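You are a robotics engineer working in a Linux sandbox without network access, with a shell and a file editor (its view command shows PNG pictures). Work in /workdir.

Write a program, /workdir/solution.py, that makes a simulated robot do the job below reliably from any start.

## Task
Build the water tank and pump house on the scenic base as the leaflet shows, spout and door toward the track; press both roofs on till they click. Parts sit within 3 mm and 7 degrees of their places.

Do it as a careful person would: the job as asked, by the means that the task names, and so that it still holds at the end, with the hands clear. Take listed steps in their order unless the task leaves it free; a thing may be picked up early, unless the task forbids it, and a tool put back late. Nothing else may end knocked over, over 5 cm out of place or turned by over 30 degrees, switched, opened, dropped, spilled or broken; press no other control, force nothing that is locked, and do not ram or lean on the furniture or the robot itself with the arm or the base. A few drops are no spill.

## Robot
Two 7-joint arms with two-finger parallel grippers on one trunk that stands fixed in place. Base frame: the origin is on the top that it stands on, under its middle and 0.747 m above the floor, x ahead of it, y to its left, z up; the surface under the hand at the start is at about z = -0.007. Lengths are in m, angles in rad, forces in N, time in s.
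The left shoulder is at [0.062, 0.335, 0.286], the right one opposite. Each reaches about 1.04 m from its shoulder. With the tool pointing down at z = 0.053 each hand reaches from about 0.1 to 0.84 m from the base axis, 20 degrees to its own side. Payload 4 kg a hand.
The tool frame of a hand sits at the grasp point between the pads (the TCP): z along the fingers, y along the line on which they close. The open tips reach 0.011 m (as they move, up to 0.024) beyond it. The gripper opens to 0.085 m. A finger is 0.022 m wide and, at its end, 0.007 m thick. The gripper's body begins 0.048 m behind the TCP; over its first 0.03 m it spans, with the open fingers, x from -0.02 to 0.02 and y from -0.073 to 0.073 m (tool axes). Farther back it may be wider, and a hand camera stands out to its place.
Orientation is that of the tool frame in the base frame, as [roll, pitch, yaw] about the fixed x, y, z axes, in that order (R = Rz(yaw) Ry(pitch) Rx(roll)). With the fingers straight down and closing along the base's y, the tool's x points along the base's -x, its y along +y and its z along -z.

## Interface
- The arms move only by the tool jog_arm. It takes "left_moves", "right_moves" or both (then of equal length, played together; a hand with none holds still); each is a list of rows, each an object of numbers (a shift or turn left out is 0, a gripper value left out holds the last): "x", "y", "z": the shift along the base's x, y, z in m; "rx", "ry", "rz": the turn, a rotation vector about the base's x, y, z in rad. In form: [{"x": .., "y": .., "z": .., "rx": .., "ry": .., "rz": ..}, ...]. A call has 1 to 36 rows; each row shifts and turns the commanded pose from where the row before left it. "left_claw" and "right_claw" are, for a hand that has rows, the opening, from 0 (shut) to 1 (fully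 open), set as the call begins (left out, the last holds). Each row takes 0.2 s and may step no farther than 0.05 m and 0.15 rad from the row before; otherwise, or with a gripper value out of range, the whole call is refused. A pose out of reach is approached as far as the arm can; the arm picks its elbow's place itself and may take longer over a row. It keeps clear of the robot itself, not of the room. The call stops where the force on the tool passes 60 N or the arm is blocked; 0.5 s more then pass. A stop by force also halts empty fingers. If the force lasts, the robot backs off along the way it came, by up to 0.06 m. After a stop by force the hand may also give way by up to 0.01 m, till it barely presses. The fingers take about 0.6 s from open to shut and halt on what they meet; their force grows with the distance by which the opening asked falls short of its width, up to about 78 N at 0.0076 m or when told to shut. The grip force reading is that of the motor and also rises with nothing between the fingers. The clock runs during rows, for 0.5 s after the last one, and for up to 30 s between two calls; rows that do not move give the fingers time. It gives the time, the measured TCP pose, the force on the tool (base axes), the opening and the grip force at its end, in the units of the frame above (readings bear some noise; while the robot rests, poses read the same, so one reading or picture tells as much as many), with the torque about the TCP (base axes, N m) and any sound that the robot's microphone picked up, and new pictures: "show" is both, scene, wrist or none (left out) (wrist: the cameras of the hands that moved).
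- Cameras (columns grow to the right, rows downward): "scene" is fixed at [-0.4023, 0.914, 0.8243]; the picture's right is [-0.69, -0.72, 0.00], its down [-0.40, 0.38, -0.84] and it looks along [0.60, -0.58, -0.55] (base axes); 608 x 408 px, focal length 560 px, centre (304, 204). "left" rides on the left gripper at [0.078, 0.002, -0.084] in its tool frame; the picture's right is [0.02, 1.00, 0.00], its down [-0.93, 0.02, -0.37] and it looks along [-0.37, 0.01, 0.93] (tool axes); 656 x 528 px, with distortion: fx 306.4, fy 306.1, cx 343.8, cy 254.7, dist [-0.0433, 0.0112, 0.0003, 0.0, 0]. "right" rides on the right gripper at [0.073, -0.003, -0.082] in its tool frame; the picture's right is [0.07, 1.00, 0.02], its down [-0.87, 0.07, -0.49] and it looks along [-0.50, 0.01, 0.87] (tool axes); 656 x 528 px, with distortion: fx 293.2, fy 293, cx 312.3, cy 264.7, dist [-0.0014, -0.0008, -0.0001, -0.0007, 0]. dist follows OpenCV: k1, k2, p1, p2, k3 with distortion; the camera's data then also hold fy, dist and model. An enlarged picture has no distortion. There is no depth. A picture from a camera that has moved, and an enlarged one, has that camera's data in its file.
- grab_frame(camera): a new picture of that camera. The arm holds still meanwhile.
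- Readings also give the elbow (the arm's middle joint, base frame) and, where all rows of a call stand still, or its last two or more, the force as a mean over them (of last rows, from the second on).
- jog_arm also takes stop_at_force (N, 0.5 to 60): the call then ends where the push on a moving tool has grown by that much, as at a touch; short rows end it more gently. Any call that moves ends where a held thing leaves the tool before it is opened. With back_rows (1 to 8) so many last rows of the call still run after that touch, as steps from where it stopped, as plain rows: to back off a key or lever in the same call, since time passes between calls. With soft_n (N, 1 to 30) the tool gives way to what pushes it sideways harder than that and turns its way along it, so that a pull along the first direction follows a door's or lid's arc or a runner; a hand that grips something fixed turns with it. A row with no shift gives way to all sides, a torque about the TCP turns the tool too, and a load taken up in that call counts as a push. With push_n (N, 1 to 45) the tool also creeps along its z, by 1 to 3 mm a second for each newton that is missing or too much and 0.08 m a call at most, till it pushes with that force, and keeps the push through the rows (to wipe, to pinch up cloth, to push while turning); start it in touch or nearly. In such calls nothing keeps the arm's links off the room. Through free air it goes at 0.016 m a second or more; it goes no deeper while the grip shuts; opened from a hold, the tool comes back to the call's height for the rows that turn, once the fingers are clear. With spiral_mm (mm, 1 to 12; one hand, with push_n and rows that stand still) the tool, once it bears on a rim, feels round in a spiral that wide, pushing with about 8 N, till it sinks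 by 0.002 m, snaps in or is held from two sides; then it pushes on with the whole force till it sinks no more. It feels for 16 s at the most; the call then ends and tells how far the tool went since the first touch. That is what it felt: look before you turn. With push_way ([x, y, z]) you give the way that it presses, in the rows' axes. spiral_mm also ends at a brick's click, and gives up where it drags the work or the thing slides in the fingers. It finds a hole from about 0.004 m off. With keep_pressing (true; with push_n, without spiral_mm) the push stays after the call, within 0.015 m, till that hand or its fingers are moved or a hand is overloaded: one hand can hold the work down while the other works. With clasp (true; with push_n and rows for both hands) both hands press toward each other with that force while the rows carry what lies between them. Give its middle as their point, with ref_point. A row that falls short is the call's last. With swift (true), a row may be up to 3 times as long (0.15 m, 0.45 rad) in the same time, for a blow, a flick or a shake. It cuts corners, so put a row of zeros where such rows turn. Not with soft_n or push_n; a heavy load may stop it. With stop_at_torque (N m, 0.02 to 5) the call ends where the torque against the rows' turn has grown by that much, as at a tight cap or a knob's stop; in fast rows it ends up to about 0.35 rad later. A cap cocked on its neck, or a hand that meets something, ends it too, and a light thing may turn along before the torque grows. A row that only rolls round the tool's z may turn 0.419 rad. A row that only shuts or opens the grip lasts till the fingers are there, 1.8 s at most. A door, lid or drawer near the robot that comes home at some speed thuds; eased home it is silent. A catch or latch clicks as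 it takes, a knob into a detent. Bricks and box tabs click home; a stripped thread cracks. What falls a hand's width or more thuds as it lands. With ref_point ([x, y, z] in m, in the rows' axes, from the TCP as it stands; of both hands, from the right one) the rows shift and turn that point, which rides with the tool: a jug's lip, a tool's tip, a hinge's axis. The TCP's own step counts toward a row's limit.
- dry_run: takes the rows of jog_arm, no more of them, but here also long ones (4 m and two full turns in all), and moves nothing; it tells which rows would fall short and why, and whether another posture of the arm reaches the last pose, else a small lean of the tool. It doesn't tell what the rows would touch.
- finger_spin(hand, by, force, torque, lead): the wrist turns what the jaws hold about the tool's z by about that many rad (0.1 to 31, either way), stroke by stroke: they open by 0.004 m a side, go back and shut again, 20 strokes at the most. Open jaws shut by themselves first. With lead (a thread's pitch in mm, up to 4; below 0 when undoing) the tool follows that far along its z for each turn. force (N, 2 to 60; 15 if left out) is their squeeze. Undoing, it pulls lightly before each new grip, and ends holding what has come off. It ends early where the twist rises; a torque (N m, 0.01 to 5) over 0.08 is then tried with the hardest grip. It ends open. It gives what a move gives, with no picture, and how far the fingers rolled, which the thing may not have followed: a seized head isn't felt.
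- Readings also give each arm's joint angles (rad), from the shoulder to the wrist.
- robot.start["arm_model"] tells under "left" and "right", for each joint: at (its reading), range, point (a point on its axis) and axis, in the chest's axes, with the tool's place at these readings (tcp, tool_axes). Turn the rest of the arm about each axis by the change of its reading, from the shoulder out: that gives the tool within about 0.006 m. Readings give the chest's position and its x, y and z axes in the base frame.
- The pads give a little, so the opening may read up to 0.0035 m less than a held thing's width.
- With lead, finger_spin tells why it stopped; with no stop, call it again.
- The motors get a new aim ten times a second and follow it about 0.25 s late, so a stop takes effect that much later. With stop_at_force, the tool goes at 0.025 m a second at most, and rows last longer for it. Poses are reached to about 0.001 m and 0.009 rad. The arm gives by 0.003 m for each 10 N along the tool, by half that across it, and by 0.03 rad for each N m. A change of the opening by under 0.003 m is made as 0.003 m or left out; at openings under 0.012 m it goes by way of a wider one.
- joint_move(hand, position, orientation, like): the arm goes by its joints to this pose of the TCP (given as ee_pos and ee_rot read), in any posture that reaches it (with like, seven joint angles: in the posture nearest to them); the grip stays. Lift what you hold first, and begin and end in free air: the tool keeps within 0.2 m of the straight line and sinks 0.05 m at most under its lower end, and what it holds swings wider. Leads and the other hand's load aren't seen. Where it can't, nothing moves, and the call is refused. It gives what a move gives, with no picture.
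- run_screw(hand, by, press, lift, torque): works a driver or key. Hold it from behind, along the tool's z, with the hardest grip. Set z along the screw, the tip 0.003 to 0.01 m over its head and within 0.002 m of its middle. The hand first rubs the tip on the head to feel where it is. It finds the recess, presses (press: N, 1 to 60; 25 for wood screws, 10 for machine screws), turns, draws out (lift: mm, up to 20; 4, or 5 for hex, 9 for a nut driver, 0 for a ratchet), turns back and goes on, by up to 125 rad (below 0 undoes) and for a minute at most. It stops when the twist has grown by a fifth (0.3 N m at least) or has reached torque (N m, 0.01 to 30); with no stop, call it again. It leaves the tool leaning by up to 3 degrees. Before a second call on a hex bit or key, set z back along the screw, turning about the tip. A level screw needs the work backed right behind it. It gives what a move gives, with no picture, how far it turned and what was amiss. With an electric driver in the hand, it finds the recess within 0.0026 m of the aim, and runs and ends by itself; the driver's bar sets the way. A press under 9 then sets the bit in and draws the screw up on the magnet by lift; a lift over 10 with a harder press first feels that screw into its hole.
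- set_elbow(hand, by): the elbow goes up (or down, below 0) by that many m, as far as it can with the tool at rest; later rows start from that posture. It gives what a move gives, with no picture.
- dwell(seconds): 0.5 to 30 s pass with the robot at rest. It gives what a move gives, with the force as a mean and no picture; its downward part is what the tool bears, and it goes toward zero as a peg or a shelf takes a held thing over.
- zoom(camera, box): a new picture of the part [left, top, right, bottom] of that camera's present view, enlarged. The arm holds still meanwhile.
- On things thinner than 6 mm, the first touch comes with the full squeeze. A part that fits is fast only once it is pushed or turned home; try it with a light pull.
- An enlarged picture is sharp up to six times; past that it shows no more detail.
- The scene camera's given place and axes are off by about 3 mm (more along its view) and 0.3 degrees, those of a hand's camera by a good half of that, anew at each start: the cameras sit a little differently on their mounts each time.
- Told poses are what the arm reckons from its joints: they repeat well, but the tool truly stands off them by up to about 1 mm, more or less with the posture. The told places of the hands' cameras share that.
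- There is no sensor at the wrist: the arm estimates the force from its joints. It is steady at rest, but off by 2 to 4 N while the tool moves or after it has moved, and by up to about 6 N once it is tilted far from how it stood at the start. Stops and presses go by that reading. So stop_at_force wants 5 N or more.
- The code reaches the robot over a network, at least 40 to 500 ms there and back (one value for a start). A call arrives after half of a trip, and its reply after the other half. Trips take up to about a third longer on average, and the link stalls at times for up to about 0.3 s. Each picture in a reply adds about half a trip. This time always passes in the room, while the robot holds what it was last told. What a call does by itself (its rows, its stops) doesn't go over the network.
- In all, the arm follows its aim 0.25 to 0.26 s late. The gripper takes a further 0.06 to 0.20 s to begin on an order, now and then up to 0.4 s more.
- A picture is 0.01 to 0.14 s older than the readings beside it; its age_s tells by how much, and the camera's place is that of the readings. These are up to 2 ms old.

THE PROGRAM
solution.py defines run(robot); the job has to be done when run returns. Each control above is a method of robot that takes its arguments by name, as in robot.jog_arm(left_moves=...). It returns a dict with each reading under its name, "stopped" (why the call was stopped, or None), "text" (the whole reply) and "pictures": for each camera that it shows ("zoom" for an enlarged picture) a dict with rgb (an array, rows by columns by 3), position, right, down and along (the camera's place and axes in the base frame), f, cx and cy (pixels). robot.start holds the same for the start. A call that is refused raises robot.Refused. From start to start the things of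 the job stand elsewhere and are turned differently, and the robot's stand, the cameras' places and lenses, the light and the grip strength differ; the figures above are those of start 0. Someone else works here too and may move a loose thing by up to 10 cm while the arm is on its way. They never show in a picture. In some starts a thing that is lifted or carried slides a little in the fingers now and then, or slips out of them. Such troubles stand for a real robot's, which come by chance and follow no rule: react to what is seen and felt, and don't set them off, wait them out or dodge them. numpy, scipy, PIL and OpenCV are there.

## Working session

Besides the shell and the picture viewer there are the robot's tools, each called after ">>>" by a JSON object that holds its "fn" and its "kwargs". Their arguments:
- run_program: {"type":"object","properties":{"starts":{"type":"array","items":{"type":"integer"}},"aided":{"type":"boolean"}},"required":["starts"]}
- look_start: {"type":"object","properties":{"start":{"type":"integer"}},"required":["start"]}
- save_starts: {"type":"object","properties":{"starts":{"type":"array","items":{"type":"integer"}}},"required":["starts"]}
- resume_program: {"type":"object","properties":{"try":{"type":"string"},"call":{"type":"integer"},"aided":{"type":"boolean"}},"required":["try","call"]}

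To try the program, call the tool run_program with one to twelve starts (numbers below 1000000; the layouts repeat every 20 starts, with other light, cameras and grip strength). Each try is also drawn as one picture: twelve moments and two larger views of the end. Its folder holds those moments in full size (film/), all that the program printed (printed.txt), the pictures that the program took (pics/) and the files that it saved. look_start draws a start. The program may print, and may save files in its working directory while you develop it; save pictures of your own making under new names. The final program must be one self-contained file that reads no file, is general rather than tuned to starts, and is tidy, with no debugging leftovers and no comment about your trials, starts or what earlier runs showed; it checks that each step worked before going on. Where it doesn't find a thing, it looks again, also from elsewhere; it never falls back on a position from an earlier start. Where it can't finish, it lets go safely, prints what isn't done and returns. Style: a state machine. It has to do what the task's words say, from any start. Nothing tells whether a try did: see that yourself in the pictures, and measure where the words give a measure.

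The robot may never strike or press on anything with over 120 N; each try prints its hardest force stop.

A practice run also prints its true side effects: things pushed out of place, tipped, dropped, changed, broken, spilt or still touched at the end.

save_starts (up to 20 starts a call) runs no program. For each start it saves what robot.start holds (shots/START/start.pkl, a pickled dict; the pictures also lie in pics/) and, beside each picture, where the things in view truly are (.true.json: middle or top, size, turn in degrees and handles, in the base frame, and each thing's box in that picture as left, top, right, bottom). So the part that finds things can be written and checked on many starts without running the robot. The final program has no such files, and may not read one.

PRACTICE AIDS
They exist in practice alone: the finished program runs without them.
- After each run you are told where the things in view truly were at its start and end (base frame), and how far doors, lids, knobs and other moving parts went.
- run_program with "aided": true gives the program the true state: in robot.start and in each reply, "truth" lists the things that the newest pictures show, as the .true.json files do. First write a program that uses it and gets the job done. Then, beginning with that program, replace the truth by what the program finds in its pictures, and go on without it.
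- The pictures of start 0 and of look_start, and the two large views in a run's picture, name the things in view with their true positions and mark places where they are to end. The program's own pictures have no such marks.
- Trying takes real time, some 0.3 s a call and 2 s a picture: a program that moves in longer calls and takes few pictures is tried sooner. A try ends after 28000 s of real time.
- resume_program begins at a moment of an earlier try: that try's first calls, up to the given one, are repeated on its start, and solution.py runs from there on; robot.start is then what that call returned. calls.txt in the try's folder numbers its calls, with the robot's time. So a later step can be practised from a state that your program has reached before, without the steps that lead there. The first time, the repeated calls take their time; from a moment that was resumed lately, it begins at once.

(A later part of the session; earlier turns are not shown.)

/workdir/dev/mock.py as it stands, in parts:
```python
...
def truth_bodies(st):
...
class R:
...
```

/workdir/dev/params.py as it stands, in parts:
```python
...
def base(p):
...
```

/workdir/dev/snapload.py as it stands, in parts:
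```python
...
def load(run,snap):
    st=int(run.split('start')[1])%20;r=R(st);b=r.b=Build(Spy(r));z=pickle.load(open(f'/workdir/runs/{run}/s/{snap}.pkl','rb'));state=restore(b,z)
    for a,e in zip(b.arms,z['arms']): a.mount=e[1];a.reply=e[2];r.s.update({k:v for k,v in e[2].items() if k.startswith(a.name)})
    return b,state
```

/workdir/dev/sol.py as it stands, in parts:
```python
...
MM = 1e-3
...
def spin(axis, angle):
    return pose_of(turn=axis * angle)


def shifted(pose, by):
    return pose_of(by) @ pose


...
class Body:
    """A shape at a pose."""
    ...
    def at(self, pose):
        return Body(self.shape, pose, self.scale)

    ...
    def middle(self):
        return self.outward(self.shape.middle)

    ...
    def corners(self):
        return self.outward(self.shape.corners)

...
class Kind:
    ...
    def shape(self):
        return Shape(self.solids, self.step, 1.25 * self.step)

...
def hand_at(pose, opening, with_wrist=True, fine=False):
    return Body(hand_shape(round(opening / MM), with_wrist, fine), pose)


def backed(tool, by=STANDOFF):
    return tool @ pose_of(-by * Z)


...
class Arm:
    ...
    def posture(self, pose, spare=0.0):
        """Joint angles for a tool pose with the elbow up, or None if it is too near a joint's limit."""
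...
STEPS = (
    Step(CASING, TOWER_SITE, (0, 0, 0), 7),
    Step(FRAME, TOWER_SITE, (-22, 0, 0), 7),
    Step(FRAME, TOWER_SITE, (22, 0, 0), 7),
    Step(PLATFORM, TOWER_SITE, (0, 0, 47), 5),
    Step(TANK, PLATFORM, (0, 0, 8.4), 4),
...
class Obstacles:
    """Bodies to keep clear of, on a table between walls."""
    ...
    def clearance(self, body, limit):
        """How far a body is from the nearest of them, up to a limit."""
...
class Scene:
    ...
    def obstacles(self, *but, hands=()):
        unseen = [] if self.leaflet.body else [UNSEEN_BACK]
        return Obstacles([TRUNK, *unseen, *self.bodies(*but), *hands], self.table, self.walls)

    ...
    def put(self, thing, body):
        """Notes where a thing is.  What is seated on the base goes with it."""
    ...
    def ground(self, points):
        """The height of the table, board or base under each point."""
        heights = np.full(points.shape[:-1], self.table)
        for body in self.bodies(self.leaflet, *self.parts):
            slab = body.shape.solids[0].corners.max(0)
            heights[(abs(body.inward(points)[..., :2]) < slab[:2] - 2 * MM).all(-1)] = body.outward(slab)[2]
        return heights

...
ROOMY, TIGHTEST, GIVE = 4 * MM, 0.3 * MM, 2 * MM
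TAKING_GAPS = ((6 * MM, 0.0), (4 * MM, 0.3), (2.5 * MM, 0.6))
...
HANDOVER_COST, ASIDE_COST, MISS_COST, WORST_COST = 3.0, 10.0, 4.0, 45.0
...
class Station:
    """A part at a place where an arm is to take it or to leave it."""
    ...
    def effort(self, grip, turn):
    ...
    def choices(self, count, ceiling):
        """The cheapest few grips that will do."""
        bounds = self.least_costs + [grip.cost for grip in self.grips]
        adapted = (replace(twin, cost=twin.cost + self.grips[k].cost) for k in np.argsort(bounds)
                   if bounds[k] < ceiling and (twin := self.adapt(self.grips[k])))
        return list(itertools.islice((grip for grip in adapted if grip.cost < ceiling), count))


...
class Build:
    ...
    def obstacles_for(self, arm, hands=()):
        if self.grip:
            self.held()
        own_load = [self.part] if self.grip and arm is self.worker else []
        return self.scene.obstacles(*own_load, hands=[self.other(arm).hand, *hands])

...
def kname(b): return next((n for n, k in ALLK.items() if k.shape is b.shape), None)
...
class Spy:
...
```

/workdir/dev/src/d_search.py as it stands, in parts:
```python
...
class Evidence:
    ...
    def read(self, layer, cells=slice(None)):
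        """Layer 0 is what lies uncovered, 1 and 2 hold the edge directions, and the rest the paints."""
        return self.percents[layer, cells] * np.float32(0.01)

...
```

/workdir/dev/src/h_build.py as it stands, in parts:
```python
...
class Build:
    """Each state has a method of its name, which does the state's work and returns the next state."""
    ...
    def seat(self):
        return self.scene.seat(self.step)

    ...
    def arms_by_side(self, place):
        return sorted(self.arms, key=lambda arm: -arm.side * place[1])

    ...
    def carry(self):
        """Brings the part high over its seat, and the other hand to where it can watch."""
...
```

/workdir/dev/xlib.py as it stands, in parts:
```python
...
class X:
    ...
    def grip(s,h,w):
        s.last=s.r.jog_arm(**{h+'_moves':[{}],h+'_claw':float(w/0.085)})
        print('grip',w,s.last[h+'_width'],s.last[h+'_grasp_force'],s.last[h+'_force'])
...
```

```bash
cd /workdir/runs; for s in 1008 1012; do echo "== $s"; awk '/^SUM end wall/{f=1} f' 026_start$s/log.txt | grep -v "^    " | head -42 | cut -c1-170; done; cat ../dev/snapload.py
```

```text
== 1008
SUM end wall | r c7.9 w4+5 z26 o0 t0 | miss 1.9 | short 0.3 | check q0.76 [0.3 0.6 0.1] 0.7
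CHOOSE call 601 t=1168 real=1915 end wall
INSPECT call 601 t=1168 real=1915 end wall
  m203 sight end wall g36 p200+2 q=0.42 0.39 0.37  err [ 2.3 -4.1 13.6] yaw -83.9 tilt 91/90
  m204 sight end wall g42 p200+3 q=0.64 0.62 0.40  err [-0.3  0.7  0. ] yaw 0.3 tilt 91/90
  m205 sight end wall g48 p200+4 q=0.74  err [-0.2  0.7 -0.1] yaw 0.0 tilt 90/90
  identify end wall [('e', 0.77)]
  m206 sight house parts board g1 p204+1 q=0.81 0.81 0.81 moved [0.2 0.8 0.1] [ 0. -0.  0.] err [-0.6  1.2 -1.7] yaw -0.1 tilt 0/0
  m207 sight gabled roof g1 p204+1 q=0.81 0.81 0.81 0.81 moved [ 0.6  1.2 -0.6] [-0.  0.  0.] err [-0.3  1.7 -1.1] yaw -0.4 tilt 0/0
  m208 sight chimney g1 p200+4 q=0.81 0.81 0.81 moved [0.1 0.6 0.4] [-0.   0.  -0.6] err [-0.5  0.1  0.2] yaw 0.2 tilt 1/0
PLAN call 617 t=1195 real=1945 end wall
RECOVER call 617 t=1195 real=1958 end wall
CHOOSE call 619 t=1214 real=1969 end wall
INSPECT call 619 t=1214 real=1969 end wall
  m209 sight end wall g36 p205+2 q=0.76  err [-0.3  0.6 -0.1] yaw 0.0 tilt 90/90
  identify end wall [('e', 0.78)]
  m210 sight house parts board g1 p207+1 q=0.78 0.78 0.78 0.78 moved [-0.5 -0.8  0.3] [ 0. -0.  0.] err [-1.   0.4 -1.4] yaw -0.1 tilt 0/0
  m211 sight chimney g1 p205+2 q=0.83 0.83 0.83 moved [ 0.1 -0.2  0.1] [ 0.   0.  -0.2] err [-0.4 -0.   0.3] yaw -0.0 tilt 1/0
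PLAN call 626 t=1220 real=1982 end wall
RECOVER call 626 t=1220 real=1993 end wall
CHOOSE call 628 t=1236 real=2003 end wall
INSPECT call 628 t=1236 real=2003 end wall
  m212 sight end wall g36 p208+2 q=0.75  err [-0.4  0.8 -0.2] yaw 0.0 tilt 91/90
  identify end wall [('e', 0.77)]
  m213 sight house parts board g1 p210+1 q=0.78 0.78 0.78 moved [-0.1  0.2 -0.2] [ 0. -0. -0.] err [-1.1  0.6 -1.6] yaw -0.1 tilt 0/0
  m214 sight chimney g1 p208+2 q=0.82 0.82 0.82 0.82 moved [ 0.1  0.1 -0.3] [0.  0.  0.4] err [-0.3  0.1  0. ] yaw 0.4 tilt 1/0
PLAN call 635 t=1244 real=2014 end wall
RECOVER call 635 t=1244 real=2024 end wall
CHOOSE call 637 t=1259 real=2033 end wall
INSPECT call 637 t=1259 real=2033 end wall
  m215 sight end wall g36 p211+2 q=0.77  err [-0.4  0.5 -0.4] yaw 0.0 tilt 90/90
  identify end wall [('e', 0.79)]
  m216 sight house parts board g1 p213+1 q=0.79 0.79 0.79 0.79 moved [ 0.  -0.2  0.1] [ 0. -0. -0.] err [-1.1  0.4 -1.5] yaw -0.1 tilt 0/0
  m217 sight chimney g1 p211+2 q=0.83 0.83 0.83 moved [-0.2 -0.1  0. ] [ 0.   0.  -0.4] err [-0.6 -0.   0. ] yaw 0.0 tilt 1/0
PLAN call 644 t=1267 real=2044 end wall
RECOVER call 644 t=1267 real=2056 end wall
SURVEY call 646 t=1283 real=2065 end wall
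  m218 sight gabled roof g30000 p214+12 q=0.86  err [-0.3  0.9 -0. ] yaw -0.4 tilt 0/0
  m219 sight gabled roof g42 p214+12 q=0.85 0.85 0.85  err [-0.3  0.9 -0. ] yaw -0.4 tilt 0/0
  m220 sight end wall g30000 p214+12 q=0.42 0.24 0.23  err [ 16.  -11.4  12.4] yaw 4.0 tilt 7/90
  m221 sight end wall g42 p214+12 q=0.43 0.43 0.41  err [ 14.  -13.5  14.3] yaw -80.1 tilt 91/90
  m222 sight end wall g30000 p214+12 q=0.68 0.31  err [0.9 0.4 0.4] yaw -0.1 tilt 90/90
== 1012
SUM end wall | r c8.6 w4+12 z31 o6 t30 | miss 0.9 | short 0.2 | check q0.72 [ 0.2  0.2 -0. ] 0.4
CHOOSE call 532 t=1063 real=1904 end wall
INSPECT call 532 t=1063 real=1904 end wall
  m223 sight end wall g36 p171+2 q=0.79 0.79 0.69  err [0.6 0.1 1.4] yaw 0.3 tilt 0/0
  identify end wall [('e', 0.82), ('e', 0.71)]
  m224 sight house parts board g1 p173+1 q=0.75 0.75 moved [ 1.4  1.7 -0.5] [-0.  -0.  -0.1] err [ 0.2  1.4 -1.1] yaw 0.1 tilt 0/0
PLAN call 541 t=1079 real=1921 end wall
  # r c11.6 w4+12 z25 o4 t30 ASIDE
TAKE call 541 t=1079 real=1942 end wall
  m225 sight end wall g1 p174+1 q=0.81 0.81 0.81 0.81 moved [ 1.  -0.8 -0.2] [-0.1 -0.  -0.3] err [ 1.6 -0.6  1.2] yaw -0.1 tilt 0/0
SET_DOWN call 550 t=1114 real=1969 end wall
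CHOOSE call 554 t=1125 real=1983 end wall
INSPECT call 554 t=1125 real=1983 end wall
  m226 sight end wall g36 p175+2 q=0.49 0.45 0.39  err [-5.7 -2.6 14.8] yaw 2.5 tilt 10/90
  m227 sight end wall g42 p175+3 q=0.70 0.70 0.68  err [ 0.3 -1.4  1.1] yaw 0.2 tilt 92/90
  m228 sight end wall g48 p175+4 q=0.83 0.82  err [ 0.4 -1.3  0.1] yaw 0.0 tilt 90/90
  identify end wall [('e', 0.85), ('e', 0.85)]
PLAN call 570 t=1163 real=2020 end wall
  # r c9.5 w32+12 z6 o5 t90 HANDOVER
TAKE call 570 t=1163 real=2026 end wall
RECOVER call 570 t=1163 real=2026 end wall
CHOOSE call 571 t=1163 real=2031 end wall
INSPECT call 571 t=1163 real=2031 end wall
  m229 sight end wall g36 p180+2 q=0.84 0.83  err [ 0.4 -0.9  0.1] yaw -0.3 tilt 89/90
  identify end wall [('e', 0.86), ('e', 0.86)]
PLAN call 578 t=1183 real=2044 end wall
  # r c10.2 w32+12 z30 o5 t90 HANDOVER
TAKE call 578 t=1183 real=2049 end wall
RECOVER call 578 t=1183 real=2050 end wall
CHOOSE call 580 t=1194 real=2056 end wall
INSPECT call 580 t=1194 real=2056 end wall
  m230 sight end wall g36 p183+2 q=0.86 0.85  err [ 0.3 -1.   0.1] yaw -0.2 tilt 89/90
  identify end wall [('e', 0.88), ('e', 0.86)]
PLAN call 587 t=1207 real=2070 end wall
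  # r c12.5 w32+12 z36 o3 t105 HANDOVER
TAKE call 587 t=1207 real=2077 end wall
RECOVER call 587 t=1207 real=2078 end wall
SURVEY call 588 t=1207 real=2084 end wall
  m231 sight gabled roof g30000 p186+12 q=0.85 0.85  err [-0.3 -0.2  0.4] yaw 0.3 tilt 0/0
  m232 sight gabled roof g48 p186+12 q=0.85 0.84  err [-0.2 -0.2  0.5] yaw 0.4 tilt 0/0
  m233 sight end wall g30000 p186+12 q=0.46 0.45 0.38  err [-13.8   5.   16.9] yaw -0.2 tilt 6/90
  m234 sight end wall g42 p186+12 q=0.47 0.46 0.46  err [-13.8   4.9  16.8] yaw -0.3 tilt 6/90
from mock import *
def load(run,snap):
    st=int(run.split('start')[1])%20;r=R(st);b=r.b=Build(Spy(r));z=pickle.load(open(f'/workdir/runs/{run}/s/{snap}.pkl','rb'));state=restore(b,z)
    for a,e in zip(b.arms,z['arms']): a.mount=e[1];a.reply=e[2];r.s.update({k:v for k,v in e[2].items() if k.startswith(a.name)})
    return b,state
```

View /workdir/runs/026_start1008/film.png

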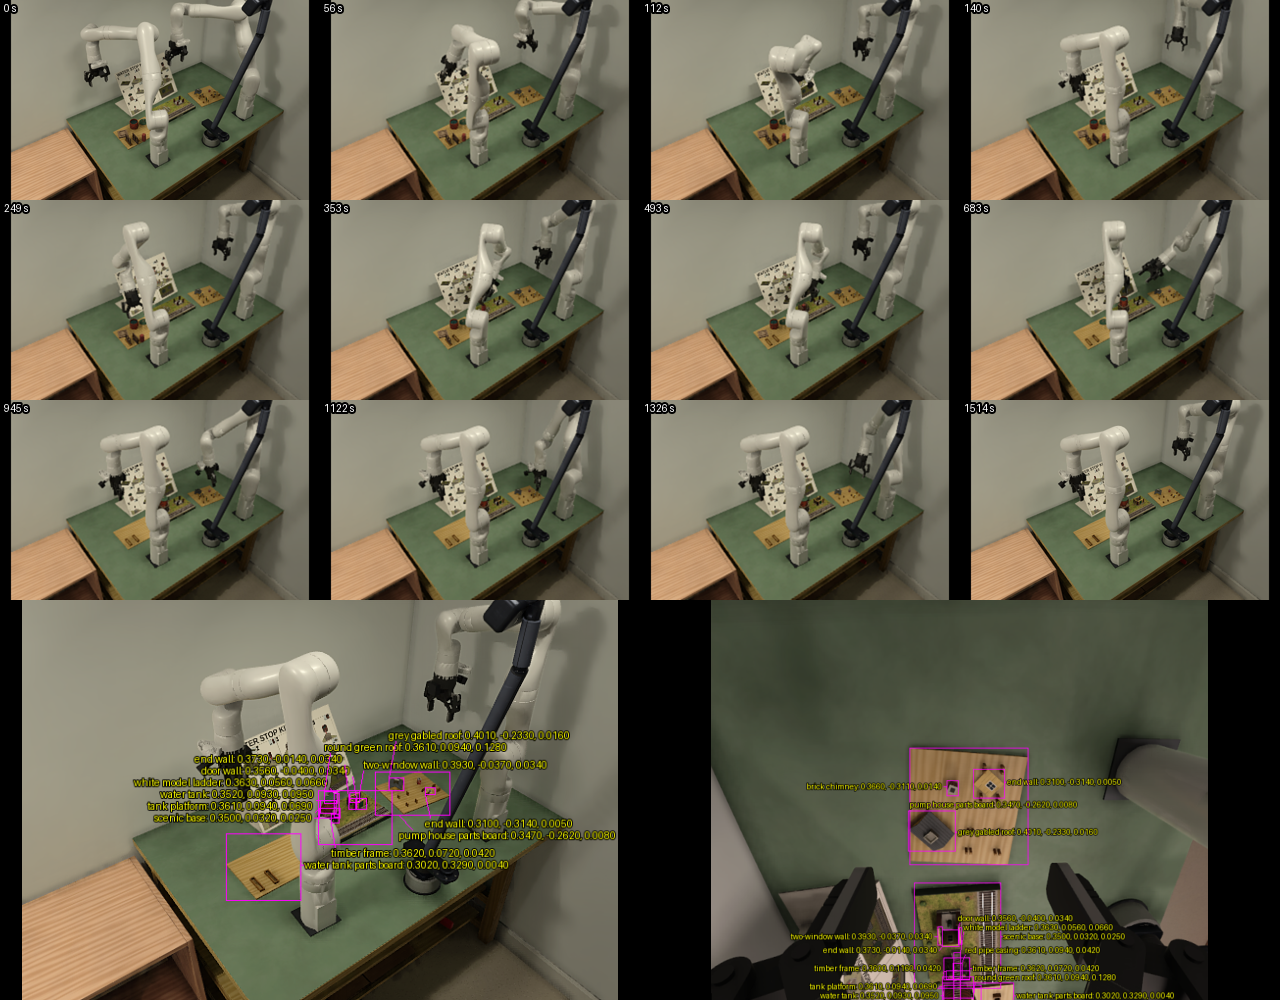

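```bash
cd /workdir/runs; awk '/^SUM two-window/{f=1} /^SUM end wall/{f=0} f' 026_start1008/log.txt | head -34 | cut -c1-170; cd ../dev; sed -n 1,200p src/b_kit.py | grep -n -i -A22 "def wall\|^END_WALL\|^BOARDS" | head -90
```

```text
SUM two-window wall | r c0.1 w4+12 z24 o0 t0 | miss 4.1 | miss 0.4 | short -0.2 | check q0.79 [ 0.2  0.3 -0.1] 0.6
CHOOSE call 564 t=1079 real=1797 end wall
INSPECT call 564 t=1079 real=1797 end wall
    565 joi l   -> [360.1 399.6 280.2] F[1.4 0.5 0.4] w85.3 g0   
    566 jog r  right_claw=1.00 -> [393.1 -38.3 109.7] F[-0.6  1.1  1.1] w84.8 g0   
    567 joi r   -> [ 277.4 -294.8  176. ] F[-1.4 -1.5  1.2] w84.8 g0   
    570 joi r   -> [ 283.5 -299.4  176.7] F[-0.3  0.8 -0.6] w84.8 g0   
  m190 sight end wall g36 p190+2 q=0.74 0.74 0.70  err [-1.1  0.3  0.3] yaw 0.4 tilt 0/0
  identify end wall [('e', 0.77), ('e', 0.77)]
  m191 sight house parts board g1 p192+1 q=0.79 0.79 0.79 moved [0.4 1.  0.5] [ 0. -0. -0.] err [-0.8  0.4 -1.7] yaw -0.2 tilt 0/0
  m192 sight end wall g1 p190+3 q=0.72 0.72 moved [-0.7 -0.2 -1.1] [-0.  -0.   0.2] err [-0.6 -0.3  0.2] yaw 0.1 tilt 0/0
  m193 sight chimney g1 p190+2 q=0.83 0.82 0.82 0.82 moved [ 0.  -0.4 -0.8] [-0.  -0.   0.8] err [-0.5 -0.5 -0.2] yaw 0.8 tilt 1/0
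PLAN call 573 t=1103 real=1820 end wall
  # r c7.9 w4+5 z26 o0 t0
TAKE call 573 t=1103 real=1836 end wall
    574 joi r   -> [ 299.5 -304.1   98.3] F[-0.8  0.5  1.9] w84.8 g0   
  m194 sight end wall g1 p193+1 q=0.75 0.75 0.75 0.75 moved [-0.1  0.4  0.1] [-0.1 -0.  -0.1] err [-1.2  0.7  0.4] yaw 0.3 tilt 0/0
    577 jog r  right_claw=0.11 -> [ 299.6 -304.1   98.4] F[-0.9  0.4  1.9] w9.9 g0   
    578 jog r [  0.2   0.8 -24.8] stop_at_force=12.00 -> [ 299.6 -303.6   73.8] F[-1.1  0.4  1.6] w9.9 g1   
    579 jog r [  0.2   0.3 -20.2] stop_at_force=8.00 -> [ 300.5 -302.5   56.1] F[-1.4  0.2  6.9] w9.9 g0   
    580 jog r  right_claw=0.00 -> [ 300.3 -302.7   55.5] F[-0.7 -0.5  5.9] w2.9 g86   
    582 jog r [ 0.  0. 40.] stop_at_force=12.00 -> [ 300.5 -303.2   94.4] F[0.1 1.  0.2] w2.9 g86   
CARRY call 582 t=1134 real=1859 end wall
    583 jog r [ 0.  0. 15.] stop_at_force=12.00 -> [ 300.3 -303.   108.8] F[-0.5 -0.2  0.6] w2.9 g86   
    584 joi r   -> [371.6 -14.5 214.4] F[0.3 0.3 0.6] w2.9 g86   
    585 joi l   -> [399.7 117.2 188.1] F[0.  1.2 0.3] w85.3 g0   
  m195 sight scenic base g1 p195+1 q=0.58 0.58 0.58 0.57 moved [ 0.7 -0.9 -1. ] [-0.   0.   0.2] err [ 0.2 -1.3 -1.7] yaw 0.5 tilt 0/0
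  m196 sight end wall g1 p194+2 q=0.82 0.82 0.65 moved [ 0.3  0.6 -2.9] [ 0.1 -0.5 -0. ] err [-0.2  0.9 -0.3] yaw 0.2 tilt 0/0
ALIGN call 589 t=1144 real=1881 end wall
    590 jog r [   1.3   -1.4 -105.7] stop_at_force=12.00 -> [373.4 -16.1 108.3] F[-1.5  1.6  2. ] w2.9 g86   
  m197 register house footings g1 p196+1 q=0.66 moved [-0.6  1.1  1. ] [ 0.  0. -0.] 
  m198 register house footings g1 p197+1 q=0.64 moved [0.2 0.4 0.7] [ 0.  0. -0.] 
  m199 sight end wall g1 p196+2 q=0.79 0.79 0.79 0.79 moved [-1.  -0.4  0.2] [ 0.   0.4 -0. ] err [-0.6  0.3  0. ] yaw 0.3 tilt 1/1
  # miss 1.9
117:def wall_solids(length, windows=(), door=False):
118-    solids = [block(length, 3, (0, 35.6), "yellow", foot=0.5)]
119-    for x in windows:
120-        solids.append(block(11, 4.1, (14.9, 29.9), "white", at=(x, 0)))
121-        solids += [block(4, 4.35, z, "black", at=(x + side, 0))
122-                   for side in (-2.4, 2.4) for z in ((16, 22), (22.8, 28.8))]
123-    if door:
124-        solids += [box(19, 4.1, (6.6, 31.5), "post"), box(16.6, 4.35, (6.6, 30.3), "door")]
125-    return solids
126-
127-
128-def gabled_roof_solids():
129-    section = [(side * y, z) for y, z in ((22.6, 4.8), (22.6, 6.4), (0, 18.8)) for side in (-1, 1)]
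130-    slopes = [Solid([(x, y, z - down) for x in (-29, 29) for y, z in ((0, 20.5), (eave, 7.4))
131-                     for down in (0, 1.7)], "slate") for eave in (-24.5, 24.5)]
132-    return [block(44, 32, (0, 4.8), "plug", foot=1.2), *slopes,
133-            Solid([(x, y, z) for x in (-28.1, 28.1) for y, z in section], "yellow"),
134-            box(13, 13, (12, 20.7), "concrete"), *socket(16.9, 16.9, 2.05, (12, 25.7), 1.2, "concrete")]
135-
136-
137-def chimney_solids():
138-    return [block(12, 12, (0, 20.8), "brick", foot=0.8), box(13.1, 13.1, (20.8, 22.8), "concrete"),
139-            box(6.8, 6.8, (22, 22.95), "black")]
--
197:def wall_kind(name, length, **trim):
198-    pinches = (pinches_along(Y, 4.2, (31, 18, 9)) + pinches_along(X, length, (30, 18, 6), 2)
199-               + pinches_along(Z, 35.6, (17.8,), 2))
200-    return Kind(name, wall_solids(length, **trim), 2, pinches)
```

```bash
cd /workdir/dev; cat > /tmp/d1.py <<'EOF'
from snapload import *
import sol
b,st=load('026_start1008','617_PLAN');S=b.scene;p=b.part
print(p.body.middle*1e3, p.body.corners[:,2].min()*1e3, S.ground(p.body.corners).max()*1e3, S.table*1e3, [(np.round(d,2),x) for d,x in S.walls])
print([ (s.corners.min(0)*1e3,s.corners.max(0)*1e3) for s in S.boards[1].body.shape.solids][:3], len(S.boards[1].body.shape.solids))
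c=p.body.corners;body=p.body.at(shifted(p.body.pose, Z*max(0,*S.ground(c)-c[:,2])))
st=Station(b.arms[1],p.kind,body,S.obstacles(p),TAKING_GAPS)
bounds = st.least_costs + [g.cost for g in st.grips];n=0
for k in np.argsort(bounds):
    g=st.grips[k];tool=body.pose@g.tool
    if tool[2,2]>-0.99 or g.cost<4.4: continue
    h=hand_at(shifted(tool,-tool[:3,2]*GIVE),g.width+5*MM)
    print('%.1f w%.0f'%(g.cost,g.width*1e3),(tool[:3,3]-body.middle)*1e3,[round(st.effort(g,t),1) for t in st.turns],[(kname(o),round(Obstacles([o]).clearance(h,ROOMY)*1e3,1)) for o in st.obstacles.bodies if Obstacles([o]).clearance(h,ROOMY)<ROOMY])
print('--- 1012')
b,st=load('026_start1012','570_TAKE');S=b.scene;p=b.part
print([(np.round(d*100),x) for d,x in S.walls],p.body.middle*1e3)
goal=backed(p.body.pose@b.chosen.grip.tool);a=b.chosen.arm;O=b.obstacles_for(a)
for pose in (a.pose,goal,shifted(goal,.05*Z)):
    h=hand_at(pose,a.opening);print(pose[:3,3]*1e3,pose[:3,0],a.posture(pose),O.clearance(h,.03)*1e3,[(kname(o),round(Obstacles([o]).clearance(h,.03)*1e3,1)) for o in O.bodies if Obstacles([o]).clearance(h,.03)<.03],[round((x-(h.corners@d).max())*1e3) for d,x in S.walls])
EOF
./py /tmp/d1.py; sed -n 150,196p src/b_kit.py | grep -n -i -B1 -A8 "board"; awk '/^SET_DOWN/{f=1} /^INSPECT/{f=0} f' ../runs/026_start1012/log.txt | cut -c1-200
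```

```text
[ 309.8 -313.3    4.9] 2.7481524448094428 1.3549449716349897 -4.683625141523059 [(array([1. , 0.1, 0. ]), np.float64(0.69)), (array([ 0.1, -1. ,  0. ]), np.float64(0.575))]
[(array([-100.,  -88.,    0.]), array([100.,  88.,   6.])), (array([-69.5, -17. ,   6. ]), array([-65.5, -13. ,  22. ])), (array([-69.5,  -9. ,   6. ]), array([-65.5,  -5. ,  22. ]))] 17
4.5 w32 [-9.   8.1 20.7] [inf, inf] [('house parts board', np.float32(-3.5))]
4.5 w32 [-9.   8.1 20.7] [inf, inf] [('house parts board', np.float32(-3.5))]
4.5 w35 [ 0.1 -0.1 20.3] [np.float64(0.0), inf] [('house parts board', np.float32(-3.4))]
4.5 w35 [ 0.1 -0.1 20.3] [np.float64(0.2), inf] [('house parts board', np.float32(-3.4))]
4.6 w32 [ 5.1 -4.6 19. ] [np.float64(0.2), inf] [('house parts board', np.float32(-3.1))]
4.6 w32 [ 5.1 -4.6 19. ] [np.float64(0.0), inf] [('house parts board', np.float32(-3.1))]
4.6 w32 [ 12.5 -11.3  19. ] [np.float64(0.0), inf] [('house parts board', np.float32(-0.6))]
4.6 w32 [ 12.5 -11.3  19. ] [np.float64(0.2), inf] [('house parts board', np.float32(-0.6))]
4.8 w32 [-0.1  0.1 20.7] [np.float64(0.0), inf] [('house parts board', np.float32(-3.4))]
4.8 w32 [-0.1  0.1 20.7] [np.float64(0.2), inf] [('house parts board', np.float32(-3.4))]
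5.1 w32 [ 8.8 -7.9 20.6] [np.float64(0.2), inf] [('house parts board', np.float32(-0.9))]
5.1 w32 [ 8.8 -7.9 20.6] [np.float64(0.0), inf] [('house parts board', np.float32(-0.9))]
5.5 w35 [-3.3 -3.8 20.3] [np.float64(0.0), inf] [('house parts board', np.float32(-3.5))]
5.5 w35 [ 3.4  3.7 20.3] [np.float64(0.0), inf] [('house parts board', np.float32(-3.4))]
5.5 w32 [-12.7  11.4  20.7] [inf, inf] [('house parts board', np.float32(-1.6))]
5.5 w35 [-3.3 -3.8 20.3] [np.float64(0.2), inf] [('house parts board', np.float32(-3.5))]
5.5 w32 [-5.3  4.7 20.7] [np.float64(0.2), inf] [('house parts board', np.float32(-3.5))]
5.5 w32 [-12.7  11.4  20.7] [inf, inf] [('house parts board', np.float32(-1.6))]
5.5 w32 [-5.3  4.7 20.7] [np.float64(0.0), inf] [('house parts board', np.float32(-3.5))]
5.5 w35 [ 3.4  3.7 20.3] [np.float64(0.2), inf] [('house parts board', np.float32(-3.4))]
5.8 w32 [-3.8  3.4 20.7] [np.float64(0.2), inf] [('house parts board', np.float32(-3.5))]
5.8 w32 [ 3.6 -3.3 20.7] [np.float64(0.0), inf] [('house parts board', np.float32(-3.4))]
5.8 w32 [-3.8  3.4 20.7] [np.float64(0.0), inf] [('house parts board', np.float32(-3.5))]
5.8 w32 [ 3.6 -3.3 20.7] [np.float64(0.2), inf] [('house parts board', np.float32(-3.4))]
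6.1 w32 [ 5.1 -4.6 20.6] [np.float64(0.0), inf] [('house parts board', np.float32(-3.1))]
6.1 w32 [ 12.5 -11.3  20.6] [np.float64(0.2), inf] [('house parts board', np.float32(-0.6))]
6.1 w32 [ 5.1 -4.6 20.6] [np.float64(0.2), inf] [('house parts board', np.float32(-3.1))]
6.1 w32 [ 12.5 -11.3  20.6] [np.float64(0.0), inf] [('house parts board', np.float32(-0.6))]
--- 1012
[(array([ 97., -25.,   0.]), np.float64(0.6699999999999999)), (array([-25., -97.,   0.]), np.float64(0.565))] [ 448.4 -358.3   -4.9]
[ 390.3 -319.7  192.8] [-0.5  0.7 -0.5] [ 0.5  0.2 -0.   2.3  0.8  0.8  1.1] 30.0 [] [169, 296]
[ 436.7 -355.3   59.1] [ 1.  -0.3  0. ] [-0.1  0.6 -0.   2.1 -0.   0.5 -0.2] 1.7539226 [('leaflet', np.float32(1.8))] [58, 255]
[ 436.7 -355.3  109.1] [ 1.  -0.3  0. ] [-0.1  0.4 -0.   2.  -0.   0.7 -0.2] 3.1865387 [('leaflet', np.float32(3.2))] [58, 255]
SET_DOWN call 550 t=1114 real=1969 end wall
    551 joi r   -> [ 435.3 -363.7   61.1] F[-2.2  1.1  1.1] w4.5 g46   
    552 jog r [  0.    0.  -26.2] stop_at_force=8.00 -> [ 434.6 -363.9   39.8] F[-0.9  0.9  3.7] w4.5 g45  in row 17 (right hand): the force on the tool changed by as much as was asked; the commanded 
    553 jog r  right_claw=0.19 -> [ 434.5 -363.9   39.8] F[-0.9  1.   3.2] w16.0 g0   
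    554 jog r [ -6.2 -21.5  39.1]  -> [ 427.9 -385.7   78.7] F[-0.1 -0.6  2.2] w16.0 g0   
CHOOSE call 554 t=1125 real=1983 end wall
```

```bash
cd /workdir/dev; ./py rv.py 026_start1008 p190 p191 p200 p203
```

```text
(no output)
```

View /tmp/o.png

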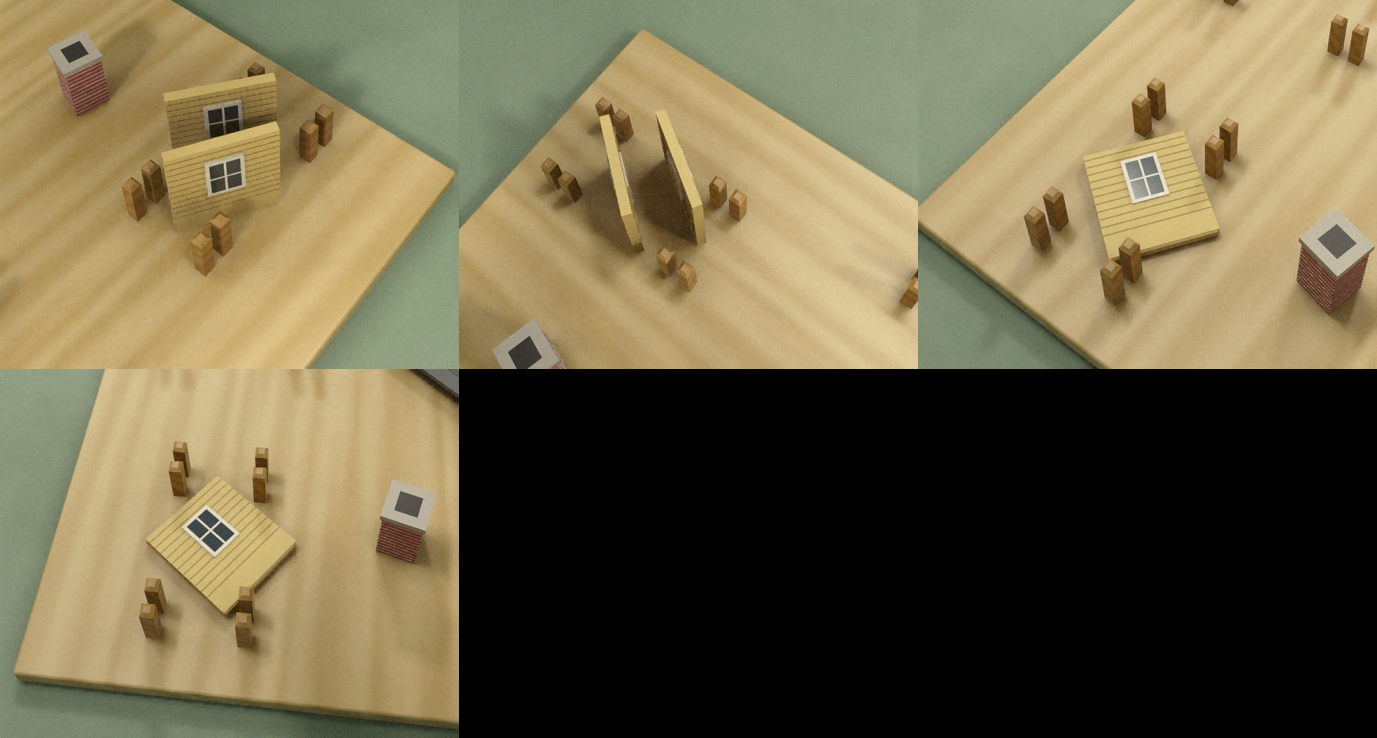

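```bash
cd /workdir/dev; sed -n 140,234p src/b_kit.py; cat poses.py; cat mock.py
```

```text
@dataclass
class Pinch:
    """A place where the pads can take a part: between two faces `width` apart along `axis`."""
    axis: np.ndarray
    width: float
    point: tuple
    cost: float = 0.0


@dataclass
class Mark:
    """A small feature by which alone a part's poses after some `turns` differ.

    It is sought beside the part's `bulk`, if one is given, and should show with the quality `needed`.
    """
    shape: Shape
    turns: list
    bulk: Shape = None
    needed: float = -np.inf


@dataclass(eq=False)
class Kind:
    """A sort of thing.  It looks the same after a turn about its z by a full circle over `turns`.

    From afar it may look like a `sketch`.
    """
    name: str
    solids: list
    turns: int = 1
    pinches: list = ()
    step: float = 1.2 * MM
    mark: Mark = None
    sketch: Shape = None

    def shape(self):
        return Shape(self.solids, self.step, 1.25 * self.step)

    @property
    def slender(self):
        return self.shape.middle[2] > 0.95 * self.shape.radius

    @property
    def symmetries(self):
        return [spin(Z, 2 * np.pi * k / self.turns) for k in range(self.turns)]

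    def turn_apart(self, first, second):
        return min(norm(turn_between(first.pose @ turn, second.pose)) for turn in self.symmetries)


def pinches_along(axis, width, heights, cost=0.0):
    return [Pinch(axis, width, (0, 0, z), cost + 0.3 * k) for k, z in enumerate(heights)]


def wall_kind(name, length, **trim):
    pinches = (pinches_along(Y, 4.2, (31, 18, 9)) + pinches_along(X, length, (30, 18, 6), 2)
               + pinches_along(Z, 35.6, (17.8,), 2))
    return Kind(name, wall_solids(length, **trim), 2, pinches)


BASE = Kind("scenic base", base_solids(), step=2 * MM)
TOWER_SITE, HOUSE_SITE = Kind("tank footings", tower_site_solids()), Kind("house footings", house_site_solids())
BOARDS = (Kind("tank parts board", tank_board_solids(), step=2 * MM),
          Kind("house parts board", house_board_solids(), step=2 * MM))
LEAFLET = Kind("leaflet", leaflet_solids(), step=8 * MM)
CASING = Kind("pipe casing", casing_solids(), 4, pinches_along(X, 18, (43, 26, 9)),
              mark=Mark(Shape([box(18.3, 18.3, (47.1, 47.4), "red")]), [pose_of(), pose_of(51.4 * MM * Z, np.pi * X)]))
FRAME = Kind("timber frame", frame_solids(), 2,
             pinches_along(Y, 52, (45, 26, 5)) + pinches_along(X, 5, (51,), 0.6)
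             + [Pinch(X, 5, (0, 21, 48), 1), Pinch(X, 9, (0, 0, 4), 1), Pinch(Z, 52, (0, 0, 26), 1)])
PLATFORM = Kind("tank platform", platform_solids(), 2,
                pinches_along(X, 55, (8.5, 4)) + pinches_along(Y, 58, (8.5, 4)),
                mark=Mark(Shape(plank_solids()), [pose_of(), spin(Z, np.pi / 2)]))
TANK = Kind("water tank", tank_solids(), 1,
            [pinch for angle in np.radians((0, 20, -20, 40, -40, 60, -60))
             for pinch in pinches_along(carry(spin(Z, angle), X), 52, (36, 24, 14), 0.2 * abs(angle))],
            mark=Mark(Shape(spout_solids()), [spin(Z, angle) for angle in span(0, 2 * np.pi, 0.01)],
                      Shape([lathe([(27, 4), (27, 48.5)])], 5 * MM, 5 * MM), 0.45))
ROUND_ROOF = Kind("round roof", round_roof_solids(), 16,
                  [Pinch(X, 13.8, (0, 0, 26.5)), Pinch(X, 57, (0, 0, 7.3), 2), Pinch(X, 45.4, (0, 0, 3), 2)])
LADDER = Kind("ladder", ladder_solids(), 2,
              pinches_along(Y, 13, (92, 50, 20)) + pinches_along(X, 2.6, (92, 50), 0.5),
              sketch=Shape(ladder_solids(blurred=True)))
DOOR_WALL = wall_kind("door wall", 44, door=True)
BACK_WALL = wall_kind("two-window wall", 44, windows=(-11, 11))
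END_WALL = wall_kind("end wall", 32, windows=(0,))
WALLS = (DOOR_WALL, BACK_WALL, END_WALL)
GABLED_ROOF = Kind("gabled roof", gabled_roof_solids(), 2,
                   [Pinch(Y, 16.9, (0, 0, 24.5)), Pinch(X, 16.9, (0, 0, 25.5), 0.5),
                    Pinch(X, 58, (0, 0, 13), 2), Pinch(Y, 49, (0, 0, 6.5), 3),
                    Pinch(X, 44, (0, 0, 2.4), 2), Pinch(X, 44, (0, 12, 2.4), 2), Pinch(Y, 32, (0, 0, 2.4), 2)])
CHIMNEY = Kind("chimney", chimney_solids(), 4, pinches_along(X, 13, (18, 11, 5)), 0.8 * MM)
"""poses.py k n: planner coverage for each kind x resting pose x place (mock)"""
from mock import *
import io,contextlib
K,N=int(sys.argv[1]),int(sys.argv[2]);rng=np.random.default_rng(int(sys.argv[3]) if len(sys.argv)>3 else 0);jobs=[]
def rests(k):
    h=Solid(k.shape.corners/MM);com=k.shape.skin_point.mean(0);out=[]
    for n in np.unique(np.round(h.normals,3),axis=0):
        R_=swing(unit(n),-Z);c=carry(R_,h.corners);f=c[c[:,2]<c[:,2].min()+.1*MM][:,:2]
        if len(f)<3: continue
        d=cv2.pointPolygonTest(cv2.convexHull(np.float32(f/MM)),tuple(map(float,carry(R_,com)[:2]/MM)),True)
        if d>1.0 and not any((carry(t,n)@o)>.9 for o in out for t in k.symmetries): out.append(unit(n))
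    return out
for i in (0,1,3,4,5,6,7,9,11,12):
    for n in rests(STEPS[i].kind):
        for where in ('base','table'): jobs.append((i,n,where,int(rng.integers(20)),int(rng.integers(1e6))))
os.makedirs('/tmp/mock/m',exist_ok=True);os.makedirs('/tmp/mock/s',exist_ok=True);os.chdir('/tmp/mock')
for j,(i,n,where,st,seed) in list(enumerate(jobs))[K::N]:
    g=np.random.default_rng(seed);tb=truth_bodies(st);r=R(st);b=r.b=Build(Spy(r));S=b.scene;k=STEPS[i].kind
    for t in S.things:
        e=next((e for e in tb if e[0] is t.kind),None)
        if e: tb.remove(e);S.put(t,e[1])
    B=S.base.body;S.walls=((B.pose[:3,1],B.pose[:3,1]@B.middle+.335),(B.pose[:3,0],B.pose[:3,0]@B.middle+.575))
    for s in STEPS[:i]: p=next(p for p in S.parts if p.kind is s.kind and not p.seated_by);p.seated_by=s;p.body=S.seat(s)
    p=next(p for p in S.parts if p.kind is k and not p.seated_by);seat=S.seat(STEPS[i])
    for _ in range(999):
        P=spin(Z,g.uniform(0,7))@swing(n,-Z);xy=seat.middle[:2]+g.normal(size=2)*.04 if where=='base' else g.uniform((.2,-.42),(.48,.42))
        body=Body(k.shape,P,S.scale);body=body.at(shifted(P,np.r_[xy-body.middle[:2],0]));h=S.ground(body.corners)
        body=body.at(shifted(body.pose,Z*(h.max()-body.corners[:,2].min())))
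        if np.ptp(h)<.001 and (h.max()>S.table+.012)==(where=='base') and S.obstacles(p).clearance(body.at(shifted(body.pose,2*MM*Z)),MM)>=MM: break
    t=time.time();plan=best_plan(b.arms_by_side(body.middle),k,body,seat,S.obstacles(p),True);b.chosen=plan;G.line=''
    if plan: log_plan(b)
    print(j,k.name,n.round(1),where,st,np.round(body.middle[:2]*100),G.line or 'NONE','%.0fs'%(time.time()-t),flush=True)
"""Logic test: fake vision and a robot that goes where it is told."""
import sys,pickle,json,glob,os,numpy as np
import sol; from sol import *
SC=json.load(open('scales.json'))
def truth_bodies(st):
    T={}
    for f in glob.glob(f'/workdir/shots/{st}/pics/*.true.json'):
        for t in json.load(open(f))['things']: T[t['name'],tuple(t['centre'])]=t
    out=[]
    for t in T.values():
        k=ALLK[TN.get(t['name'],t['name'])];s=1 if k is LEAFLET else SC[st];P=spin(Z,np.radians(t['yaw']))
        P[:3,3]=t['centre']-P[:3,:3]@(k.shape.corners.min(0)+k.shape.corners.max(0))/2*s;out.append((k,Body(k.shape,P,s)))
    return out
class R:
    class Refused(Exception):pass
    def __init__(s,st): s.start=pickle.load(open(f'/workdir/shots/{st}/start.pkl','rb')); s.s={k:v for k,v in s.start.items() if k not in('pictures','arm_model')}
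    def dwell(s,seconds): return dict(s.s)
    def grab_frame(s,camera): return {'pictures':s.start['pictures']}
    def zoom(s,camera,box):
        a=s.b.arms[camera=='right'];C=a.pose@a.mount
        return {'pictures':{'zoom':dict(s.start['pictures'][camera],position=C[:3,3],right=C[:3,0],down=C[:3,1],along=C[:3,2])}}
    def joint_move(s,hand,position,orientation,like): s.s.update({hand+'_ee_pos':position,hand+'_ee_rot':orientation,hand+'_joint angles':like});return dict(s.s)
    def jog_arm(s,**k):
        h='left' if 'left_moves' in k else 'right';a=s.b.arms[h=='right'];P=a.pose
        for r in k[h+'_moves']: P=pose_of(P[:3,3]+[r['x'],r['y'],r['z']],pose_of(turn=[r['rx'],r['ry'],r['rz']])[:3,:3]@P[:3,:3])
        s.s[h+'_ee_pos']=P[:3,3];s.s[h+'_ee_rot']=Rotation.from_matrix(P[:3,:3]).as_euler('xyz')
        if a.posture(P) is not None: s.s[h+'_joint angles']=a.posture(P)
        else:
            j=next((j for j in(a.posture(P@spin(Z,q)) for q in(.7,-.7)) if j is not None),None)
            if j is None: print('jog to no posture',P[:3,3]*1e3)
            else: s.s[h+'_joint angles']=j
        if h+'_claw' in k:
            w=k[h+'_claw']*.085;fr=sys._getframe(4)
            if fr.f_code.co_name=='grasp' and w<fr.f_locals['grip'].width: w=fr.f_locals['grip'].width
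            s.s[h+'_width']=w
        return dict(s.s,text='',**({'heard':'snap'} if sys._getframe(3).f_code.co_name=='nudge' else {}))
def mock(st,alter=None):
    tb=truth_bodies(st);r=R(st);b=r.b=Build(Spy(r))
    if alter: alter(tb)
    def seek(self,thing,*a):
        for e in tb:
            if e[0] is thing.kind: tb.remove(e);return Sighting(e[1],.8)
        return Sighting(None,0)
    Scene.seek=Scene.seek_on_base=Scene.seek_at_seat=seek;Scene.seek_leaflet=lambda s,v:seek(s,s.leaflet);Scene.examine=lambda self,p,body,v:Sighting(body,.8)
    B=next(b for k,b in tb if k is BASE);n,e=B.pose[:3,1],B.pose[:3,0];sol.find_walls=lambda v:((n,n@B.middle+.335),(e,e@B.middle+.575))
    sol.search=lambda kind,g,*a,**k:[Sighting(Body.placed(kind.shape,g[0]),.8)]
    b.run()
if __name__=='__main__':
    os.makedirs('/tmp/mock/m',exist_ok=True);os.makedirs('/tmp/mock/s',exist_ok=True);os.chdir('/tmp/mock');G.f=open('log.txt','w')
    import io,contextlib,collections
    for st in map(int,sys.argv[1:]):
        t=time.time();o=io.StringIO();G.f=open(f'log{st}.txt','w')
        with contextlib.redirect_stdout(o):
            try: mock(st)
            except KeyboardInterrupt: print('STOP')
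        print(st,'%.0fs'%(time.time()-t),len(truth_bodies(st)),'; '.join(f'{n}x {l}'.replace('1x The water tank and the pump house are built.','OK') for l,n in collections.Counter(o.getvalue().splitlines()).items()),[l[4:-1] for l in open(f'log{st}.txt') if l[:7] in('  # l c','  # r c') and float(l[7:].split()[0])>5],flush=True)
```

```bash
cd /workdir/dev; cat > fallen.py <<'EOF'
"""fallen.py k n [count]: can parts that toppled on their board (flat or leaning on the pegs) be gripped at all?"""
from mock import *
import collections
K,N=int(sys.argv[1]),int(sys.argv[2]);CNT=int(sys.argv[3]) if len(sys.argv)>3 else 90;res=collections.defaultdict(list)
for j in range(K,CNT,N):
    g=np.random.default_rng(j);st=j%20;i=(7,8,9,10,10,1,2,12,0,6)[j//3%10];tb=truth_bodies(st);r=R(st);b=r.b=Build(Spy(r));S=b.scene;k=STEPS[i].kind
    for t in S.things:
        e=next((e for e in tb if e[0] is t.kind),None)
        if e: tb.remove(e);S.put(t,e[1])
    if not all(t.body for t in S.things): continue
    B=S.base.body;S.walls=((B.pose[:3,1],B.pose[:3,1]@B.middle+.335),(B.pose[:3,0],B.pose[:3,0]@B.middle+.575))
    for s in STEPS[:i]: p=next(p for p in S.parts if p.kind is s.kind and not p.seated_by);p.seated_by=s;p.body=S.seat(s)
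    p=next(p for p in S.parts if p.kind is k and not p.seated_by);O=S.obstacles(p)
    def at(a):
        P=spin(Z,yaw)@spin(X,a);c=carry(P,k.shape.corners*S.scale);return Body(k.shape,shifted(P,np.r_[xy,S.ground(np.r_[xy,0][None])[0]-c[:,2].min()]),S.scale)
    def free(x): return O.clearance(x.at(shifted(x.pose,.5*MM*Z)),MM)>.1*MM
    for _ in range(99):
        yaw=g.uniform(0,7);xy=p.body.middle[:2]+g.normal(size=2)*.012
        if not free(at(0)): continue
        a=next((a for a in np.radians(range(0,90,3)) if not free(at(a+.052))),np.pi/2)
        if a>.3: break
    body=at(a);t=time.time();ch=[]
    for arm in b.arms_by_side(body.middle): ch=ch or Station(arm,k,body,O,TAKING_GAPS).choices(3,WORST_COST-ASIDE_COST)
    res[k.name].append('%d:%d°%s'%(j,np.degrees(a),'=%.0f'%min(c.cost for c in ch) if ch else '=NONE'))
for n,v in res.items(): print(n,*v)
EOF
(timeout 550 ./py fallen.py 0 2 150 > /tmp/f0.txt 2>&1 &  timeout 550 ./py fallen.py 1 2 150 > /tmp/f1.txt 2>&1; wait); sort /tmp/f0.txt /tmp/f1.txt
```

```text
(no output)
```

```bash
cd /workdir/dev; cat /tmp/f0.txt /tmp/f1.txt; sed -i 's/^    res\[k.name\].append(\(.*\))$/    print(k.name,\1,"%.0fs"%(time.time()-t),flush=True)/' fallen.py; time timeout 100 ./py fallen.py 0 7 150
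```

```text
real	0m1.039s
user	0m1.371s
sys	0m0.096s
```

```bash
cd /workdir/dev; python - <<'EOF'
t=open('fallen.py').read()
a=t.index("    g=np.random.default_rng(j)");b=t.index("    for s in STEPS[:i]")
t=t[:a]+"    g=np.random.default_rng(j);i=(7,8,9,10,10,1,2,12,0,6)[j//3%10];run=RUNS[j%len(RUNS)];k=STEPS[i].kind\n    b,_=load(run,min((os.path.basename(f)[:-4] for f in glob.glob(f'/workdir/runs/{run}/s/*_PLAN.pkl')),key=lambda f:int(f.split('_')[0])));S=b.scene\n"+t[b:]
t=t.replace("from mock import *\n","from snapload import *\nRUNS=[os.path.basename(r) for r in sorted(glob.glob('/workdir/runs/02[56]_*'))]\n")
open('fallen.py','w').write(t)
EOF
(timeout 500 ./py fallen.py 0 2 150 > /tmp/f0.txt 2>&1 &  timeout 500 ./py fallen.py 1 2 150 > /tmp/f1.txt 2>&1; wait); cat > fsum.py <<'EOF'
import collections
r=collections.defaultdict(list)
for l in open('/tmp/f0.txt').readlines()+open('/tmp/f1.txt').readlines():
    w=l.split();r[' '.join(w[:-2])].append(w[-2] if len(w)>2 else l)
for k,v in r.items(): print(k,*v)
EOF
python fsum.py
```

```text
door wall 0:57°=9 2:24°=5 30:90°=7 32:33°=6 60:42°=3 62:57°=3 90:21°=1 92:90°=8 120:45°=10 122:57°=7 1:63°=3 31:57°=4 61:33°=2 91:57°=2 121:33°=10
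two-window wall 4:39°=2 34:24°=1 64:24°=6 94:54°=6 124:51°=3 3:59°=7 5:27°=6 33:29°=2 35:90°=6 63:59°=NONE 65:54°=9 93:59°=9 95:90°=6 123:36°=2 125:57°=NONE
end wall 6:54°=12 8:21°=1 10:69°=11 12:36°=2 14:63°=7 36:21°=1 38:90°=15 40:57°=NONE 42:90°=13 44:51°=3 66:27°=2 68:33°=13 70:59°=13 72:27°=2 74:18°=1 96:48°=3 98:36°=3 100:29°=3 102:90°=10 104:18°=1 126:42°=9 128:27°=2 130:54°=15 132:45°=8 134:18°=1 7:33°=2 9:59°=10 11:51°=3 13:90°=10 37:21°=2 39:63°=8 41:18°=1 43:39°=3 67:90°=NONE 69:75°=3 71:51°=7 73:90°=11 97:18°=1 99:18°=1 101:90°=10 103:59°=10 127:90°=7 129:57°=2 131:45°=5 133:29°=10
timber frame 16:72°=1 18:75°=2 20:90°=1 46:90°=1 48:90°=1 50:90°=1 76:90°=1 78:90°=1 80:90°=1 106:90°=1 108:78°=1 110:90°=1 136:90°=1 138:90°=1 140:90°=2 15:90°=2 17:90°=2 19:90°=1 45:90°=1 47:90°=2 49:90°=2 75:90°=1 77:72°=1 79:69°=2 105:90°=6 107:90°=2 109:90°=1 135:90°=1 137:90°=1 139:72°=1
chimney 22:51°=2 52:90°=5 82:90°=5 112:90°=3 142:90°=7 21:90°=6 23:90°=4 51:90°=3 53:90°=5 81:90°=2 83:90°=3 111:90°=3 113:90°=3 141:90°=7 143:90°=3
pipe casing 24:90°=2 26:90°=4 54:90°=NONE 56:90°=NONE 84:90°=4 86:90°=13 114:90°=2 116:90°=3 144:90°=2 146:90°=3 25:90°=6 55:90°=2 85:54°=2 115:90°=5 145:81°=NONE
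ladder 28:90°=6 58:90°=4 88:90°=4 118:90°=1 148:90°=3 27:90°=2 29:90°=5 57:90°=2 59:90°=5 87:90°=6 89:90°=4 117:90°=1 119:84°=1 147:90°=5 149:90°=5
```

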